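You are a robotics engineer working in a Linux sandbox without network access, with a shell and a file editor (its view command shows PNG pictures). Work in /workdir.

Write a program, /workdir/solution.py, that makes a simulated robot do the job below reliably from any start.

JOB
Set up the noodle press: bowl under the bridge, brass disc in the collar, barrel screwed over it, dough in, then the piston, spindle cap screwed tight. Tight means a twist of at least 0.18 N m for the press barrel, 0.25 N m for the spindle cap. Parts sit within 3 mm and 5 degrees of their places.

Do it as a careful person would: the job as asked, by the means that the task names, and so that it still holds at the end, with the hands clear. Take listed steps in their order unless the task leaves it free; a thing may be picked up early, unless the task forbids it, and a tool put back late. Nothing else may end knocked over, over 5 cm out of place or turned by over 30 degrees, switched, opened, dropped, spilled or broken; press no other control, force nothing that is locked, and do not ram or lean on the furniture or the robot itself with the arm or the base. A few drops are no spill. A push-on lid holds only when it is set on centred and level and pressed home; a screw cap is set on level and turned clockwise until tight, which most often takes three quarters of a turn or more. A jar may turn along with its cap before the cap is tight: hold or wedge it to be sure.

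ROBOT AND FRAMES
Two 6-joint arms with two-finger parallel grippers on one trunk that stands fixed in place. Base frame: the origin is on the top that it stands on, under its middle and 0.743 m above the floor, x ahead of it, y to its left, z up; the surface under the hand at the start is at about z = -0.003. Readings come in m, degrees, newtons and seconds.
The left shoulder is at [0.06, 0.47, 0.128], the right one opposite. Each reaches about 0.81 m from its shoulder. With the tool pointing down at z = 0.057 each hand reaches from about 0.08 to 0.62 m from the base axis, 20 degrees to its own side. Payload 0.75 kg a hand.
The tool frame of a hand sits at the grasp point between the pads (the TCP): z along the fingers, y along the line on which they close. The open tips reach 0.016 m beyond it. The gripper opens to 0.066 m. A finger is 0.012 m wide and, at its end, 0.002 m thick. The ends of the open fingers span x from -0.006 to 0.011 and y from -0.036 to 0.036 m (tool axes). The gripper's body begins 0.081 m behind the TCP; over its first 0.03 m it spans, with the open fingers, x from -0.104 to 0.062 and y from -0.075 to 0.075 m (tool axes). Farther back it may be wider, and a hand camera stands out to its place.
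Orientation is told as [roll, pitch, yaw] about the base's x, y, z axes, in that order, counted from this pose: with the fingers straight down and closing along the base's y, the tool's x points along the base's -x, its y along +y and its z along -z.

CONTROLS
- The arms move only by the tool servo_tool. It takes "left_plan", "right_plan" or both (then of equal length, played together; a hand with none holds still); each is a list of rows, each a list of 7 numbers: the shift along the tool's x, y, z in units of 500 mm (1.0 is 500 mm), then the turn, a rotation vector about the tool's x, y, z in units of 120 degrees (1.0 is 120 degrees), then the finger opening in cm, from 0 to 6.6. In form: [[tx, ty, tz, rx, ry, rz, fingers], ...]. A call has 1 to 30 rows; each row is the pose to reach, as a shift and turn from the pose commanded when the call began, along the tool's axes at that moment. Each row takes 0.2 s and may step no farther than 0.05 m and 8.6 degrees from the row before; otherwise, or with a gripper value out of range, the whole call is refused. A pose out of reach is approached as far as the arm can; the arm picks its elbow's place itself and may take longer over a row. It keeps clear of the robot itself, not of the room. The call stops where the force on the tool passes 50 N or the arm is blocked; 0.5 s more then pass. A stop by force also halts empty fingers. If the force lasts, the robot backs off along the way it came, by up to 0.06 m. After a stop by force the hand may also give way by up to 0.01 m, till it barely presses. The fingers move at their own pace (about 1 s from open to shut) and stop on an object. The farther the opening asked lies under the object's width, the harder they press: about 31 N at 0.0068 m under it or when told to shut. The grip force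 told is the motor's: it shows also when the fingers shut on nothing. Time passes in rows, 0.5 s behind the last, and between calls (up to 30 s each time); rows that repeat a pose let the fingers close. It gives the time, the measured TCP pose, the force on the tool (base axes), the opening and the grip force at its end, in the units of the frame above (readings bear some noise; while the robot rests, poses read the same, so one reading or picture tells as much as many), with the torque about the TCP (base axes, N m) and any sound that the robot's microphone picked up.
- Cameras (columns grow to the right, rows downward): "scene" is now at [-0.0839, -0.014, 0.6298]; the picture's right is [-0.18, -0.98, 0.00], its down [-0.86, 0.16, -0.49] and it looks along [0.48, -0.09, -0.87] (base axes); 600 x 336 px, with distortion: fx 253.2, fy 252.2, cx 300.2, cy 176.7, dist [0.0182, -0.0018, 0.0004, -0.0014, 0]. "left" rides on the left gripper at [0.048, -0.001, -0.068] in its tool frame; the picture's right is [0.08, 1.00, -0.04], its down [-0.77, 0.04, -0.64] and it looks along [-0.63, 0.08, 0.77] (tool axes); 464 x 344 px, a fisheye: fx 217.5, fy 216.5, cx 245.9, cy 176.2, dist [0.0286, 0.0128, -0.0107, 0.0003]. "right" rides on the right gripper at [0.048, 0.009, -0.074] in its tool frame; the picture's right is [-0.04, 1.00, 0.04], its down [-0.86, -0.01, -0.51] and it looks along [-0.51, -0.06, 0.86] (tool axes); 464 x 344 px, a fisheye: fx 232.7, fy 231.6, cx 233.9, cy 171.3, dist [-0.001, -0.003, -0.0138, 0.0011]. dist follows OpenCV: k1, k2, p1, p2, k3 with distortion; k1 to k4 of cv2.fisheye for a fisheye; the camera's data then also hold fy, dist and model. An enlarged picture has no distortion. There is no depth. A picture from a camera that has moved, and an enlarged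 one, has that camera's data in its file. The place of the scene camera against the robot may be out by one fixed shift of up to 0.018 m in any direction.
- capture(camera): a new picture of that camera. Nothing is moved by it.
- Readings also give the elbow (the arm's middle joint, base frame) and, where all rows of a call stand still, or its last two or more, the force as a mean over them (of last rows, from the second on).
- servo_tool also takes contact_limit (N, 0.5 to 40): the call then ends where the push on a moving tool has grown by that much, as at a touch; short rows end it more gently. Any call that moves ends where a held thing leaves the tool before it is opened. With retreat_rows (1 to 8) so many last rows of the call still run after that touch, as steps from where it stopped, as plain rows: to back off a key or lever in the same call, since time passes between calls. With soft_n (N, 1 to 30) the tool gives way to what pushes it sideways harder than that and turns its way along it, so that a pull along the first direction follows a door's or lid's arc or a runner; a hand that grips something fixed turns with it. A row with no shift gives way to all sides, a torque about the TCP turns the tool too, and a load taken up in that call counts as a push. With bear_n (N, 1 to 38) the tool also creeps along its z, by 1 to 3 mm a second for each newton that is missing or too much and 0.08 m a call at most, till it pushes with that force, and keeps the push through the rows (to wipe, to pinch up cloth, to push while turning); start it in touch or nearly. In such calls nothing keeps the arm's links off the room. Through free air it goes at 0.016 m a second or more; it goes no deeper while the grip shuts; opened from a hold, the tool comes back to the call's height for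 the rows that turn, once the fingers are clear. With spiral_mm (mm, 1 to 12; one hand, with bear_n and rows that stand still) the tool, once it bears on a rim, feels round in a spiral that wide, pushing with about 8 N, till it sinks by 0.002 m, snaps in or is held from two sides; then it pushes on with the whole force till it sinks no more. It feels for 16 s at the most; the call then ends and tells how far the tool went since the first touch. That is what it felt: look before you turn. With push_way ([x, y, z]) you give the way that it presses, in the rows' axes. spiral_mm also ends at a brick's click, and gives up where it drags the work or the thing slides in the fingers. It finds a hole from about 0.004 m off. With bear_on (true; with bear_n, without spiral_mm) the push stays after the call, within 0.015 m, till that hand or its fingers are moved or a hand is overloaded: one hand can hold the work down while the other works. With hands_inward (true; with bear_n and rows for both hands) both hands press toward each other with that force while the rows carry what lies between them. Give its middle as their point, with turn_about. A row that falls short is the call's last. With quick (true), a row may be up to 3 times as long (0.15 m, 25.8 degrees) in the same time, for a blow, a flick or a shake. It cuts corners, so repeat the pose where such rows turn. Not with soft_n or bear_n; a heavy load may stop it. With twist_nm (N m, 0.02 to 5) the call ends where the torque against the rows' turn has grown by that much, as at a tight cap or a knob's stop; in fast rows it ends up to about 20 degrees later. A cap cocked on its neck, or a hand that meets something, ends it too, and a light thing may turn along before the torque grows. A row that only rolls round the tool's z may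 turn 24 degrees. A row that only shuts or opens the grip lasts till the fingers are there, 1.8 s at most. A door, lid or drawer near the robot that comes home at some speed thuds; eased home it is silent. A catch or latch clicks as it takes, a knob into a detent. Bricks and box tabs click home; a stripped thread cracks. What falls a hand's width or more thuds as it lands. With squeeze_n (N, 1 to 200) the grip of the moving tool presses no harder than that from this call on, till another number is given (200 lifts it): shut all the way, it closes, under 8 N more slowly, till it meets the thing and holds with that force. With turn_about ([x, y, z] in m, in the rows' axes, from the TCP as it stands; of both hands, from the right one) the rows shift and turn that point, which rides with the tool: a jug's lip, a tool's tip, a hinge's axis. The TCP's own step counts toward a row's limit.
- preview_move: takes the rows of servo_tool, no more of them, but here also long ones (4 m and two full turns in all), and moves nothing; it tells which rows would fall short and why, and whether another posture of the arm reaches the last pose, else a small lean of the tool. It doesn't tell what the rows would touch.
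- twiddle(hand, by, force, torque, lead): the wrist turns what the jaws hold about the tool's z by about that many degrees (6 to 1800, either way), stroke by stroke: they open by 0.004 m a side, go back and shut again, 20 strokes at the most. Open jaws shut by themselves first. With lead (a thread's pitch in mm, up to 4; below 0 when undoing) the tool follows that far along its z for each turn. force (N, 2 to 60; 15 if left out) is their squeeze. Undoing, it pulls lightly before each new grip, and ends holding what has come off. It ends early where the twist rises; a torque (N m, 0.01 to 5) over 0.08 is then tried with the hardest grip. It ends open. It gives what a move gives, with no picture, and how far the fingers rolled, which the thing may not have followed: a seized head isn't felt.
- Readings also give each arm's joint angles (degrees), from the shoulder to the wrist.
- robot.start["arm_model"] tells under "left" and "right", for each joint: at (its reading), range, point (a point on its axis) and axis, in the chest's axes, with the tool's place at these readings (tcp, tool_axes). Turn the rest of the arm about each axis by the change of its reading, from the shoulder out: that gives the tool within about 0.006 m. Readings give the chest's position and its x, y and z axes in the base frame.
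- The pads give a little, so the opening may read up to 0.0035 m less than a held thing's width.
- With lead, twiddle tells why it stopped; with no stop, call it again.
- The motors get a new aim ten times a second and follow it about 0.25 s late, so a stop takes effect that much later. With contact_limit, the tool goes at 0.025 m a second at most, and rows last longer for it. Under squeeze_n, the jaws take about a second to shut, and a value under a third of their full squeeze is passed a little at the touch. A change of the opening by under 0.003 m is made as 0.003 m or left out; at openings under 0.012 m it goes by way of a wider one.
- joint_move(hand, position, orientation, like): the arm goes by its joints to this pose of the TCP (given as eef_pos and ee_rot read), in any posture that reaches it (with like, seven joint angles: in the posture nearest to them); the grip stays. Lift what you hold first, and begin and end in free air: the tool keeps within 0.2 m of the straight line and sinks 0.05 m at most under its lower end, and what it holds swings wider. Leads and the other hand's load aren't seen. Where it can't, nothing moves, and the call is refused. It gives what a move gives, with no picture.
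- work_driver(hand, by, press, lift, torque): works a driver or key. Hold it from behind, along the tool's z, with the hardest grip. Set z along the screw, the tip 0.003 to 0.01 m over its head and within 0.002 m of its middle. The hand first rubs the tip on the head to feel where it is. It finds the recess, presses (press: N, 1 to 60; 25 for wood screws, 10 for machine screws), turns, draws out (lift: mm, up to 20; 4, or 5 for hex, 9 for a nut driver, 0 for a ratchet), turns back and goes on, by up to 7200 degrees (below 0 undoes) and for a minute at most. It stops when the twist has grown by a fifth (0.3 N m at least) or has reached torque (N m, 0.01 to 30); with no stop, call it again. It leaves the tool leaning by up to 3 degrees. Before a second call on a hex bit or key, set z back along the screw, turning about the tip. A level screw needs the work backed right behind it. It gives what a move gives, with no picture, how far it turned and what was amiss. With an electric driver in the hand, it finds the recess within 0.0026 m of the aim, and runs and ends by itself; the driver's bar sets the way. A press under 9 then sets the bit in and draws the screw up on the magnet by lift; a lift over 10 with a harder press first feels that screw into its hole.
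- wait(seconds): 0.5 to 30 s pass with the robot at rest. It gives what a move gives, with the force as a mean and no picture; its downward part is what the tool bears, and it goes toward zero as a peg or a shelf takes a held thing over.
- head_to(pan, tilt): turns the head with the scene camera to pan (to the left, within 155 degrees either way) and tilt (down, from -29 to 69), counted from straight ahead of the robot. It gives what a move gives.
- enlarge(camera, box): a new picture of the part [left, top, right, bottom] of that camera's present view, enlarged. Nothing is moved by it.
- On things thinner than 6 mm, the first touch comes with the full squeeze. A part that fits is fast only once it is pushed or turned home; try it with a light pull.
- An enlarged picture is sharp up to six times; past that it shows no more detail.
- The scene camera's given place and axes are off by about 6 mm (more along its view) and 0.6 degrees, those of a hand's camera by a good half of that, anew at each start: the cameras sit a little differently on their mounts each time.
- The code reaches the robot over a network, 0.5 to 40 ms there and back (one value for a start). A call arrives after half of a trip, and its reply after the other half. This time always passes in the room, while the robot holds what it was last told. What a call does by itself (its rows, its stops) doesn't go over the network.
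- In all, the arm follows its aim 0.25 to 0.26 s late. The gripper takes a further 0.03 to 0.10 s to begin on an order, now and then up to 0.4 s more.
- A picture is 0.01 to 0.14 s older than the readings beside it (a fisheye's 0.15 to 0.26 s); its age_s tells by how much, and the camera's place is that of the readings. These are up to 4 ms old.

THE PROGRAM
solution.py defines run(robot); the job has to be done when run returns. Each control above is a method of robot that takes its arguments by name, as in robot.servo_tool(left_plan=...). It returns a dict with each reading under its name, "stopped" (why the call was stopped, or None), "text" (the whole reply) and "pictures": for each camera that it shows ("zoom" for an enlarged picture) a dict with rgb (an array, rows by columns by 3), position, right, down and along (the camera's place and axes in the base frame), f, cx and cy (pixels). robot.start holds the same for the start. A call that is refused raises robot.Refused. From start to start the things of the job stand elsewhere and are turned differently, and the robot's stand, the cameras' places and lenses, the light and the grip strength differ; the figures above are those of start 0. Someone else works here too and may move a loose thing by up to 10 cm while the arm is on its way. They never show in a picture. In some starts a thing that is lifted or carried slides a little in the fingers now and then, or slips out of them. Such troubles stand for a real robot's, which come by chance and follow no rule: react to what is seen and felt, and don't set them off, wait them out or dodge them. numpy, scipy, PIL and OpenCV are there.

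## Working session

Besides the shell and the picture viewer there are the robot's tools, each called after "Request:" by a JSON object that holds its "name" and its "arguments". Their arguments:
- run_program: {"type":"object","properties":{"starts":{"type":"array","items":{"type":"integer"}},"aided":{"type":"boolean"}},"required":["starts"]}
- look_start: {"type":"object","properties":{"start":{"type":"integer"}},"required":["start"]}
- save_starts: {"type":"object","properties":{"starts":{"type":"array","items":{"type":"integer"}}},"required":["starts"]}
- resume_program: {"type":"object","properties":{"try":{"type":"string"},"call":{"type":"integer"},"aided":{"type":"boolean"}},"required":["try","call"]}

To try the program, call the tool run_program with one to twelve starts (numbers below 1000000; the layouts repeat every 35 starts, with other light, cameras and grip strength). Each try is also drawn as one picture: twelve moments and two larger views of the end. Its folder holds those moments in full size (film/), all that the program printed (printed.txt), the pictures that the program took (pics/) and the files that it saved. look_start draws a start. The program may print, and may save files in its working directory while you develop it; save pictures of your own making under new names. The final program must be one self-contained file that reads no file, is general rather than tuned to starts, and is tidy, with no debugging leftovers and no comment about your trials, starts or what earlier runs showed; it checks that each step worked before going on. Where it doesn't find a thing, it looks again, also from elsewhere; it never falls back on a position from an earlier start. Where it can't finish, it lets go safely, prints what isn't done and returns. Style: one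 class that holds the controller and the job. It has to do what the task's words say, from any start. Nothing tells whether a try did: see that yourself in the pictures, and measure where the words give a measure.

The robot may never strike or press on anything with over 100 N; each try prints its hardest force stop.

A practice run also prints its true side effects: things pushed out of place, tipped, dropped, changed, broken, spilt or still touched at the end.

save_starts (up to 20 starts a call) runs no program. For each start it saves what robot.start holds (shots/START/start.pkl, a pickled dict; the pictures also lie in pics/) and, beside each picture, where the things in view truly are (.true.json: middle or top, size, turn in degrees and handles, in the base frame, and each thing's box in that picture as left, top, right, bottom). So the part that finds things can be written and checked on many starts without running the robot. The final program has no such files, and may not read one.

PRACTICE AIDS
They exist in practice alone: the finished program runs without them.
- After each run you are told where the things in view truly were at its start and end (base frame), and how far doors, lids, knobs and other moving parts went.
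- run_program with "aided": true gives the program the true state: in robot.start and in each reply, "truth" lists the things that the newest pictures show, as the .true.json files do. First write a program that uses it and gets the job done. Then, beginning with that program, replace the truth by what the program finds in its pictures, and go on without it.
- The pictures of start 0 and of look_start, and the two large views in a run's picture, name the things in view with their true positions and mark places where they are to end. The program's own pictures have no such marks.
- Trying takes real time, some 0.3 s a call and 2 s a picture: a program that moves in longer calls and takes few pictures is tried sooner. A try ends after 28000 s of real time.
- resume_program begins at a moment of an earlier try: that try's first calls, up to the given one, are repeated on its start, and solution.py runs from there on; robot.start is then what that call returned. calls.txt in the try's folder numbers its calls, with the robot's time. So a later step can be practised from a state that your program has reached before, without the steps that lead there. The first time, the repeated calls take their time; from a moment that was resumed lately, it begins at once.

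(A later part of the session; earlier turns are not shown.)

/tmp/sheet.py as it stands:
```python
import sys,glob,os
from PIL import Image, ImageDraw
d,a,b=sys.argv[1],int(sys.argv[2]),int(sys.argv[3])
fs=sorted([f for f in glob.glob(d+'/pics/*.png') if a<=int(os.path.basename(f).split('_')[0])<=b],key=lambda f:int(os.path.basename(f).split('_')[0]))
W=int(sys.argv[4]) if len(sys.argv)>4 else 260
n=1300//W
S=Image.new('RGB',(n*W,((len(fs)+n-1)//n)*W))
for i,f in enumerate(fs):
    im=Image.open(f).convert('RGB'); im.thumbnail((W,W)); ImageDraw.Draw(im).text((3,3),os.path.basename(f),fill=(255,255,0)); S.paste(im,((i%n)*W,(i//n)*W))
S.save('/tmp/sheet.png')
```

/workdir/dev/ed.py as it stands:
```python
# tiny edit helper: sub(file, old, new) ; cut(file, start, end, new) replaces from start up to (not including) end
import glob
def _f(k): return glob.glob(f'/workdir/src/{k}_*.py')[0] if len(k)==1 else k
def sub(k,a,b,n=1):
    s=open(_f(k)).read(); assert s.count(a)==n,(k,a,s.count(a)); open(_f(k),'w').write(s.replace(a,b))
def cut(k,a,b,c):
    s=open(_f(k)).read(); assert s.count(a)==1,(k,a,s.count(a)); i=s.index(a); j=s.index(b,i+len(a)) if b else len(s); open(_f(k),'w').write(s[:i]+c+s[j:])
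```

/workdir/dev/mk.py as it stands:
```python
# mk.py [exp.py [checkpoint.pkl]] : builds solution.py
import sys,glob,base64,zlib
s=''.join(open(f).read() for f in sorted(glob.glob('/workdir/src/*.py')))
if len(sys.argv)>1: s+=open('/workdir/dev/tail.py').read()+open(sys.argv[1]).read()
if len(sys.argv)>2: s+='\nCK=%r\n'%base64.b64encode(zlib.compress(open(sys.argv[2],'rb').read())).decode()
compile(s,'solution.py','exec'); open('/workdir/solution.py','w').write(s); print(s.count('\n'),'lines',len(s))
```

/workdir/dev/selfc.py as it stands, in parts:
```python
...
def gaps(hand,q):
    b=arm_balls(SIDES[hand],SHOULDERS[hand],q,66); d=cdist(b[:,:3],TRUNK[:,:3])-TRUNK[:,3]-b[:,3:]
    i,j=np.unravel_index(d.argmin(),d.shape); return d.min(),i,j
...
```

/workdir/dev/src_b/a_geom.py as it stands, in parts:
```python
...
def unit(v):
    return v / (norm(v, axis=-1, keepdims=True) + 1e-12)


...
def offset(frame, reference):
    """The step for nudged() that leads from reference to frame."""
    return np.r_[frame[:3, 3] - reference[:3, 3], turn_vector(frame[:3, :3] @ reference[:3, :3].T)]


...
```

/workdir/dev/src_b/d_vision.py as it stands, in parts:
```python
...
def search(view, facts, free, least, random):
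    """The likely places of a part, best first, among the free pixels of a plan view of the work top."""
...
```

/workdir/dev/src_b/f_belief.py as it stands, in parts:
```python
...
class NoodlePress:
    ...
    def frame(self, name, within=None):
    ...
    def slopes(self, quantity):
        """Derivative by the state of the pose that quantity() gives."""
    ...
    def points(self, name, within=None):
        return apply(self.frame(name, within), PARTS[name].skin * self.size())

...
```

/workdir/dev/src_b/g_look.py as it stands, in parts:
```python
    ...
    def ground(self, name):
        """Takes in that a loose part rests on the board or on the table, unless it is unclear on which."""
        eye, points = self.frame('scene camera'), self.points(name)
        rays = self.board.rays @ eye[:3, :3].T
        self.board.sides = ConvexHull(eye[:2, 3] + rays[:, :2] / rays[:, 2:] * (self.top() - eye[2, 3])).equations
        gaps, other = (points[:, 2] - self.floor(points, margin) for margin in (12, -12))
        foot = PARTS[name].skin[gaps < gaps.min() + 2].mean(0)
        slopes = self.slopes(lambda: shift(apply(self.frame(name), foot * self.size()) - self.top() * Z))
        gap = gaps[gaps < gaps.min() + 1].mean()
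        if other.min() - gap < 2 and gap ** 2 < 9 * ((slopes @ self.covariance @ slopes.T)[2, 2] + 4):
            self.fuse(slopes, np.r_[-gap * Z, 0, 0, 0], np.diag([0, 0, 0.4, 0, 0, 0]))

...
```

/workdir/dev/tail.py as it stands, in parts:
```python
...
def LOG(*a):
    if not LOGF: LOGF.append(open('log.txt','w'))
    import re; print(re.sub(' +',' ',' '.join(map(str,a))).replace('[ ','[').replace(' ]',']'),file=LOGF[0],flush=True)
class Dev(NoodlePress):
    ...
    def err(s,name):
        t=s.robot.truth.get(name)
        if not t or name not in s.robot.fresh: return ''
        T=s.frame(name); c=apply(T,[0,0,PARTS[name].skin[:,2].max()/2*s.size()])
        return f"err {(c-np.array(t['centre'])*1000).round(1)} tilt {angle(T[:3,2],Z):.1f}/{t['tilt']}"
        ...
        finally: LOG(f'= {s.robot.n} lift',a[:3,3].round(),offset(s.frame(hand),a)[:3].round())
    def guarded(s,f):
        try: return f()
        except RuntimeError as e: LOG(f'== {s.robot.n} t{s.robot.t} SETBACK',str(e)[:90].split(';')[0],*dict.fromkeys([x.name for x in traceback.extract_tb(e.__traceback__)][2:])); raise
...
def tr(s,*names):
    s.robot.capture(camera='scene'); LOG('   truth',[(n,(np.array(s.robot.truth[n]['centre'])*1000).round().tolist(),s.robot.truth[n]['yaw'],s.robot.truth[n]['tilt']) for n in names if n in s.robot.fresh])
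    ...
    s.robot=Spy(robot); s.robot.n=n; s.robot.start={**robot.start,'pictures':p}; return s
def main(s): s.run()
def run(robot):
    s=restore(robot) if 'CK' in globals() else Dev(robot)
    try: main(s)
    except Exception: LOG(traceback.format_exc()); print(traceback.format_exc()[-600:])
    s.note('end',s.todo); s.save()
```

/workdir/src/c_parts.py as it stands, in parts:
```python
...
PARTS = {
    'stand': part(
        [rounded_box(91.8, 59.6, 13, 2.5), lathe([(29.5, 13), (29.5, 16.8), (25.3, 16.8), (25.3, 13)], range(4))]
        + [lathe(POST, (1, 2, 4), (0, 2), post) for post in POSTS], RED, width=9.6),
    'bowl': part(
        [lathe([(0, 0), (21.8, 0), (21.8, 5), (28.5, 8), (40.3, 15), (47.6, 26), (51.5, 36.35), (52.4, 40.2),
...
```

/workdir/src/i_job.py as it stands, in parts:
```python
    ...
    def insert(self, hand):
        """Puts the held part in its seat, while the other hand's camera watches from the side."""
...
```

Request:
{"name": "resume_program", "arguments": {"try": "040_start184", "call": 900, "aided": true}}

```text
start 184: the program ran to its end; ended at 1316 s after 36 calls; force stops 0; side effects: none; picture: runs/045_start184/film.png
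truly, at the start (base frame, m): noodle press stand middle [0.154, 0.053, 0.046], turned -86.0 degrees; blue-rimmed bowl middle [0.214, -0.22, 0.025], turned -171.0 degrees; press bridge middle [0.441, -0.109, 0.012], turned 172.0 degrees; brass noodle disc middle [0.526, 0.309, 0.01], turned 151.0 degrees; rice dough roll middle [0.36, 0.182, 0.025], turned 108.0 degrees; green piston middle [0.472, 0.221, 0.015], turned 161.0 degrees; press barrel middle [0.331, -0.018, 0.03], turned -102.0 degrees; spindle cap middle [0.289, 0.372, 0.018], turned 33.0 degrees; slotted steel disc middle [0.437, 0.097, 0.01], turned 82.0 degrees; blue board middle [0.333, 0.031, -0.002], turned 82.0 degrees
truly, at the end (base frame, m): noodle press stand middle [0.153, 0.054, 0.046], turned -87.0 degrees; blue-rimmed bowl middle [0.154, 0.055, 0.035], turned -49.0 degrees; press bridge middle [0.15, 0.054, 0.077], turned -87.0 degrees; brass noodle disc middle [0.149, 0.055, 0.087], turned 94.0 degrees; rice dough roll middle [0.144, 0.053, 0.116], turned 69.0 degrees; green piston middle [0.142, 0.055, 0.149], turned 95.0 degrees; press barrel middle [0.145, 0.055, 0.124], turned 146.0 degrees; spindle cap middle [0.137, 0.055, 0.21], turned -163.0 degrees; red gift box left inner wall middle [0.482, 0.757, -0.005], turned to -0.0 degrees (shut 90.0, open 0.0); slotted steel disc middle [0.437, 0.098, 0.01], turned 82.0 degrees
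truly, parts that move: red gift box left inner wall turns from 90 (shut) to 0 (open) degrees: -0 at the start, -0 to -0 on the way, -0 at the end; red gift box left wall top turns from 90 (shut) to 0 (open) degrees: -0 at the start, -0 to -0 on the way, -0 at the end
Setback: the press had tipped on its posts
The noodle press is set up.
```

```bash
cd /workdir && cut -c1-220 runs/045_start184/log.txt; python3 /tmp/sheet.py runs/045_start184 0 3000 320
```

```text
 901 move right n22 t1252.1 [-196. 458. -5.] miss [-1.4 -0.7 -11.6 -1.7 -0.4 0.2] F [-2. -7. -2.] w 65.6
 902 look right cap sc 0.63 sh 1.00 odd 6 [-0.7 -1.1 -1.2 2.1 0.8 -0.] err [7.1 -2.4 1.2] tilt 6.0/6
 903 move right n1 t1253.4 [-1. 17. -6.] miss [0.7 -0.9 -0. 0.2 0.2 -0.1] F [-2. -6. -2.] w 22.8
 904 look right cap sc 0.56 sh 0.82 odd 3 [0.2 0.4 -1.1 1. -0.3 0.] err [6.9 -2.3 1.7] tilt 6.1/6
 905 move right n7 t1256.0 [-2. 7. -7.] miss [-0.1 0.3 0.6 0.1 0.2 0.] F [-2. -7. -2.] w 22.8
 905 settled in 1 [-0.1 0.3 0.6 0. 0.2 0.]
 906 move right n6 t1258.0 [-3. 14. -17.] miss [-1.2 0.5 0.3 0.1 0.1 0.] F [-1. -8. -1.] w 22.8
 907 grip right 0.0 -> 8.5 32.9
 908 move right n9 t1261.8 [-18. -1. -3.] miss [1.5 0.4 0.3 0.1 0. -0.3] F [2. 9. 0.] w 8.5
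 909 grip right 23.1 -> 23.5 0.0
 910 move right n6 t1265.0 [2. -36. 42.] miss [0.8 0.5 1.4 0.1 -0.3 0.1] F [2. 9. 2.] w 23.5
 911 move right n22 t1270.2 [219. -460. 6.] miss [-3.3 -1.8 -2.5 1.3 0.3 -0.1] F [6. 1. 2.] w 66.0
 truth [('stand', [153.0, 54.0, 46.0], -87.0, 6), ('bowl', [154.0, 55.0, 35.0], -49.0, 6), ('bridge', [150.0, 54.0, 78.0], -87.0, 12), ('barrel', [140.0, 54.0, 124.0], 146.0, 12), ('cap', [121.0, 55.0, 208.0], -163.0, 12
== 912 t1270.2 real24 cpu3 top3.1 size1.007 checkpoint last check
 913 look scene stand sc 0.81 sh 0.34 odd 7 [-3.1 1.1 4.9 -0. -1.3 0.4] err [6.4 -3.3 1.3] tilt 5.5/6
 914 look scene steel disc sc 0.58 sh 1.00 odd 0 [-0. -0.1 0.4 0. 0. -0.] err [22.4 -5.1 -18.5] tilt 1.4/0
 915 look scene stand sc 0.80 sh 0.35 odd 1 [-0.5 0.5 3.4 0. -0.4 0.1] err [6.3 -3.3 1.] tilt 5.4/6
 915 look scene barrel sc 0.56 sh 0.62 odd 8 [0.8 0.7 -1.6 7.3 3. 1.3] err [5. -2.4 -0.6] tilt 13.6/12
 915 look scene cap sc 0.66 sh 1.00 odd 8 [0.9 -1.1 2.6 -1.6 -1.5 2.4] err [7.1 -3.6 0.6] tilt 11.5/12
 916 move left n16 t1276.0 [-37. -358. -60.] miss [-0.7 -0. -5.7 1.3 -0.1 -0.3] F [-8. 7. -1.] w 66.0
 917 look left stand sc 0.78 sh 0.40 odd 3 [-0.8 0.8 2.6 -0.5 0.3 0.5] err [6.1 -3.4 1.1] tilt 5.6/6
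 917 look left barrel sc 0.79 sh 0.56 odd 6 [0.2 0.4 -0.8 1.4 0.7 -1.] err [5.2 -3. -0.8] tilt 13.3/12
 917 look left cap sc 0.76 sh 1.00 odd 5 [0.6 0.3 -1.2 -0.3 0.4 0.9] err [6.9 -3.7 0.7] tilt 11.7/12
= 917 slant [-0.3 6.1 -0.1] [('stand', 6), ('bridge', 12), ('cap', 12)]
 918 move left n16 t1280.8 [37. 359. 71.] miss [-2.3 2.7 0.2 -1.4 -0.6 0.2] F [6. 1. 4.] w 66.0
 919 move right n22 t1286.6 [-214. 459. -6.] miss [1.4 -0.4 -10.6 -1.6 -0.1 0.2] F [-1. -6. -1.] w 66.0
 920 look right cap sc 0.62 sh 1.00 odd 5 [-0.3 0.4 -1.1 1.5 0.2 -0.2] err [6.3 -2.7 1.4] tilt 11.9/12
 921 move right n1 t1288.3 [-3. 17. -6.] miss [1.4 0.2 -0.7 -0. -0.1 -0.2] F [-1. -7. -1.] w 23.5
 922 look right cap sc 0.53 sh 0.82 odd 5 [-0.2 -0.3 -1.7 1.4 -0.1 -0.] err [6.5 -2.7 1.6] tilt 11.9/12
 923 move right n7 t1291.0 [-1. 6. -7.] miss [0.7 0.7 0.3 -0.1 0. -0.1] F [-1. -7. -3.] w 23.5
 923 settled in 1 [0.8 0.6 0.3 -0.2 -0. -0.1]
 924 move right n6 t1293.0 [-1. 14. -17.] miss [-1. -0.2 -0.2 0.1 0.1 -0.1] F [-1. -8. -1.] w 23.5
 925 grip right 0.0 -> 8.5 32.9
= 925 slant [-0.3 6.1 -0.1] [('stand', 6), ('bridge', 13), ('cap', 13)]
 926 move right n8 t1296.6 [15. 1. 3.] miss [-0.4 -0.5 -0.7 -0.1 -0.3 0.5] F [-2. -6. -3.] w 8.5
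= 926 slant [-0.3 6.1 -0.1] [('stand', 6), ('bridge', 6), ('cap', 6)]
 927 grip right 23.1 -> 23.5 0.1
 928 move right n6 t1299.8 [6. -36. 41.] miss [-0.7 0.2 2.1 0.3 -0. 0.1] F [2. 9. 1.] w 23.5
== 928 t1299.8 SETBACK the press had tipped on its posts straighten
 929 move right n22 t1305.0 [200. -459. 4.] miss [-1.1 0. -3.1 1.3 0.4 0.3] F [7. -0. 3.] w 66.0
== 929 t1305.0 real57 cpu7 top3.2 size1.007 checkpoint last check
 930 look scene stand sc 0.80 sh 0.33 odd 4 [-1.2 0.8 5.1 -0.2 -0.8 -0.] err [5.9 -3.6 1.9] tilt 5.6/6
 931 look scene steel disc sc 0.59 sh 1.00 odd 0 [-0. -0. 0.2 0. -0. 0.] err [22.3 -5.1 -18.3] tilt 1.4/0
 932 look scene stand sc 0.80 sh 0.35 odd 1 [-0.5 0.5 3.6 0. -0.2 0.1] err [5.9 -3.5 1.5] tilt 5.6/6
 932 look scene barrel sc 0.79 sh 0.45 odd 1 [-0.1 0.6 -1.7 -1.8 -0.9 0.7] err [6.2 -4.4 0.5] tilt 6.0/6
 932 look scene cap sc 0.69 sh 1.00 odd 2 [-0.5 1.6 2.2 0.5 0.7 -0.1] err [6.3 -3.5 0.3] tilt 5.1/6
 933 move left n17 t1310.8 [-89. -384. -95.] miss [0.3 0.2 -7.9 1.5 0.3 -0.1] F [-7. 6. -0.] w 66.0
 934 look left stand sc 0.81 sh 0.28 odd 2 [-0.5 0.3 2.5 -0.2 -1. -0.5] err [6. -3.5 1.1] tilt 5.6/6
 934 look left barrel sc 0.79 sh 0.57 odd 1 [0.3 0.1 -0.7 0.4 0.1 -0.5] err [6.3 -4.3 -0.5] tilt 6.5/6
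 934 look left cap sc 0.80 sh 1.00 odd 3 [0.3 0.6 -0.9 -0.2 0.8 0.8] err [6.2 -3.5 0.2] tilt 5.3/6
= 934 slant [-0.1 -0.1 -0.] [('stand', 6), ('bridge', 6), ('cap', 6)]
 935 move left n17 t1315.8 [90. 381. 103.] miss [-0.6 2.5 -2.3 -1.5 -0.3 0.4] F [6. 0. 3.] w 66.0
 truth [('stand', [153.0, 54.0, 46.0], -87.0, 6), ('bowl', [154.0, 55.0, 35.0], -49.0, 6), ('bridge', [150.0, 54.0, 77.0], -87.0, 6), ('barrel', [145.0, 55.0, 124.0], 146.0, 6), ('cap', [137.0, 55.0, 210.0], -163.0, 6)]
== 936 t1315.8 real69 cpu10 top3.2 size1.008 end []
```

View /tmp/sheet.png

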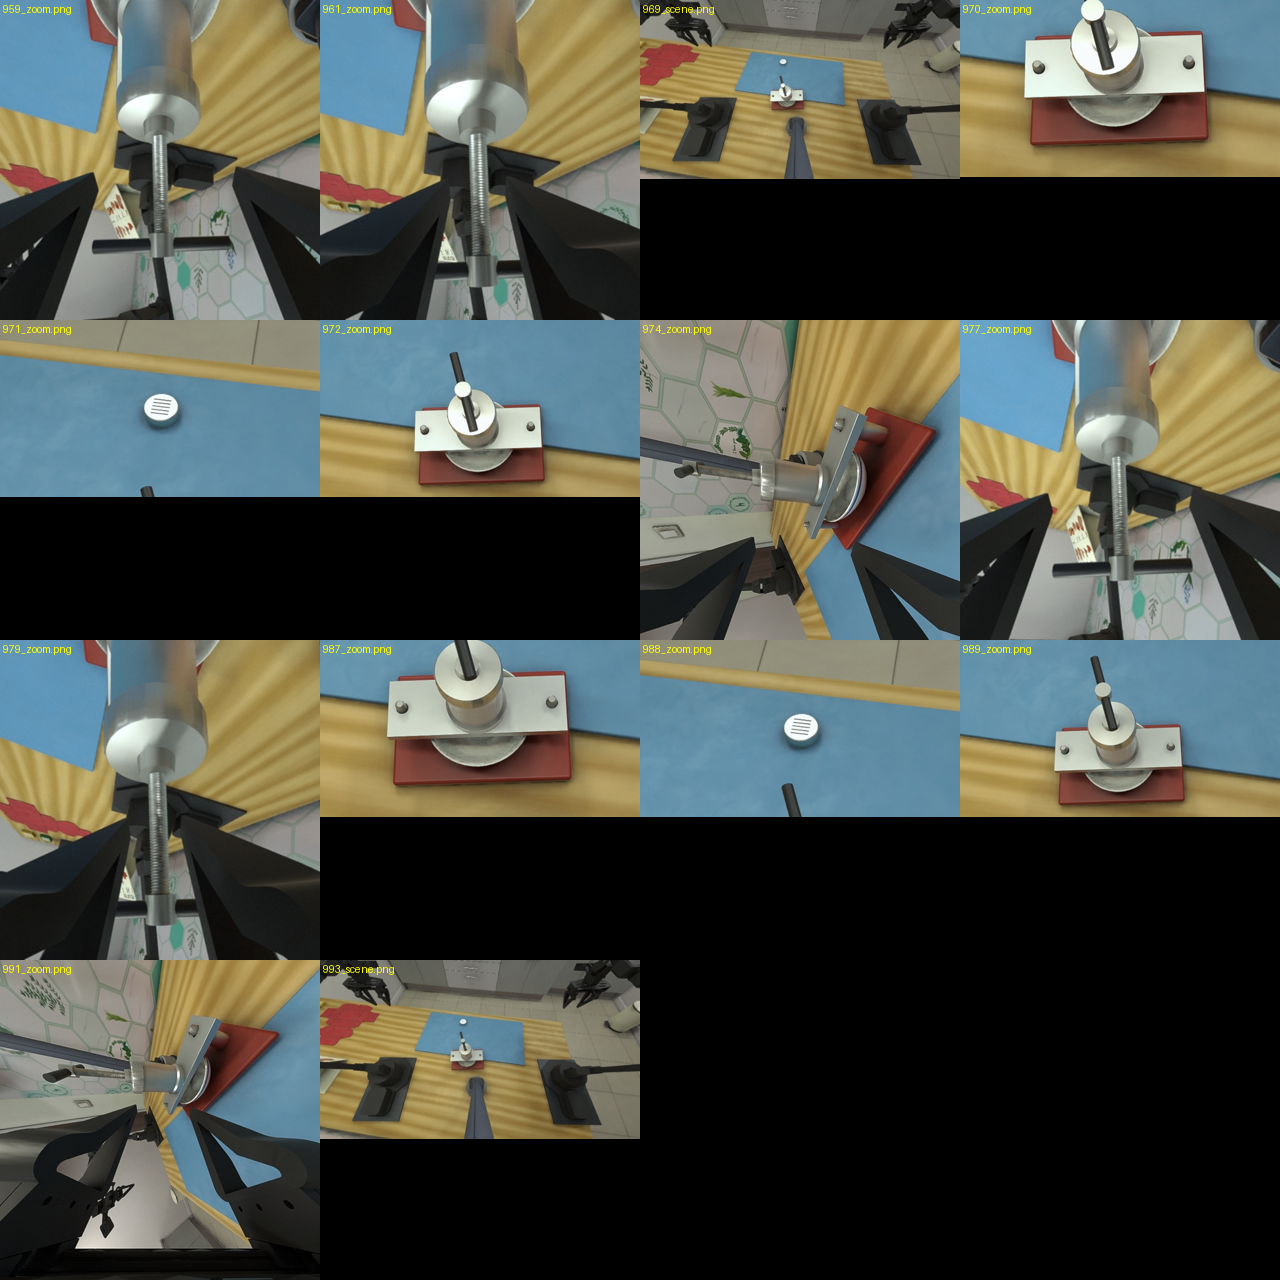

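```bash
cd /workdir && python3 - <<'E'
import re,glob,numpy as np
for f in sorted(glob.glob('runs/0[34][0-9]_start*/log.txt')):
    if not re.search('03[27]|040',f): continue
    ref=None; worst={}
    for l in open(f):
        m=re.search(r'look scene (.*?) sc ([\d.]+) .* err \[(.*?)\]',l)
        if not m: continue
        e=np.array(m[3].split(),float)
        if m[1]=='stand': ref=e
        elif ref is not None and int(l.split()[0])>47:
            d=e-ref
            if np.linalg.norm(d)>9 and np.linalg.norm(d)>np.linalg.norm(worst.get(m[1],(np.zeros(3),))[0]): worst[m[1]]=(d.round(),m[2])
    print(f[5:17],worst)
E
```

```text
032_start37/ {}
032_start38/ {'steel disc': (array([ 30.,   5., -33.]), '0.56')}
032_start41/ {}
032_start44/ {}
032_start50/ {'cap': (array([-6., -6.,  9.]), '0.55')}
032_start52/ {'steel disc': (array([ 21.,   4., -25.]), '0.77')}
032_start65/ {}
032_start67/ {'bridge': (array([ 12.,  -4., -19.]), '0.60'), 'steel disc': (array([ 20.,   4., -24.]), '0.58')}
032_start70/ {}
032_start71/ {}
032_start83/ {}
032_start86/ {'cap': (array([-28., -31.,  48.]), '0.45'), 'steel disc': (array([ -86., -295.,    0.]), '0.67')}
037_start140 {}
037_start142 {}
037_start143 {'cap': (array([-8., -4.,  7.]), '0.69')}
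037_start146 {}
037_start147 {}
037_start149 {}
037_start152 {'steel disc': (array([ 24.,   4., -30.]), '0.58')}
037_start153 {}
037_start155 {}
037_start157 {'steel disc': (array([ 20.,   4., -26.]), '0.50')}
037_start159 {}
040_start180 {}
040_start181 {}
040_start183 {'cap': (array([-4., -7.,  4.]), '0.63'), 'steel disc': (array([ 21.,   5., -28.]), '0.54')}
040_start184 {'steel disc': (array([ 17.,   0., -20.]), '0.59')}
040_start185 {}
040_start186 {}
040_start189 {}
040_start190 {'steel disc': (array([ 21.,   7., -26.]), '0.58')}
040_start191 {'steel disc': (array([ 16.,   2., -22.]), '0.56'), 'cap': (array([  1.,   6., -18.]), '0.45')}
040_start196 {}
040_start197 {}
```

```bash
cd /workdir && python3 - <<'E'
import sys
sys.path.insert(0,'/workdir/dev')
from ed import *
sub('g','''        """Takes in that a loose part rests on the board or on the table, unless it is unclear on which."""
''','''        """Takes in that a loose part rests on the board or on the table, unless it is unclear on which.

        One that seems to lie deep under them is nearer to the camera than it looked.
        """
''')
sub('g','''        gap = gaps[gaps < gaps.min() + 1].mean()
        if other.min() - gap < 2 and gap ** 2 < 9 * ((slopes @ self.covariance @ slopes.T)[2, 2] + 4):
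''','''        gap, doubt = gaps[gaps < gaps.min() + 1].mean(), 3 * np.sqrt((slopes @ self.covariance @ slopes.T)[2, 2] + 4)
        if other.min() - gap < 2 and gap < doubt:
            if gap < -doubt:
                ray, slot = np.r_[4 * gap * unit(points.mean(0) - eye[:3, 3]), 0, 0, 0], self.nodes[name].slot
                self.covariance[slot, slot] += np.outer(ray, ray)
''')
sub('/workdir/dev/tail.py',"    def guarded(s,f):","""    def ground(s,name):
        a=s.frame(name); super().ground(name); d=offset(s.frame(name),a)[:3]
        if norm(d)>5: LOG(f'= {s.robot.n} ground {name}',d.round(),s.err(name))
    def guarded(s,f):""")
sub('/workdir/dev/tail.py',"def main(s): s.run()","def main(s): s.run(); tr(s,*PARTS)")
E
awk 'length>120' src/*.py; python3 dev/mk.py dev/full.py
```

```text
1659 lines 90481
```

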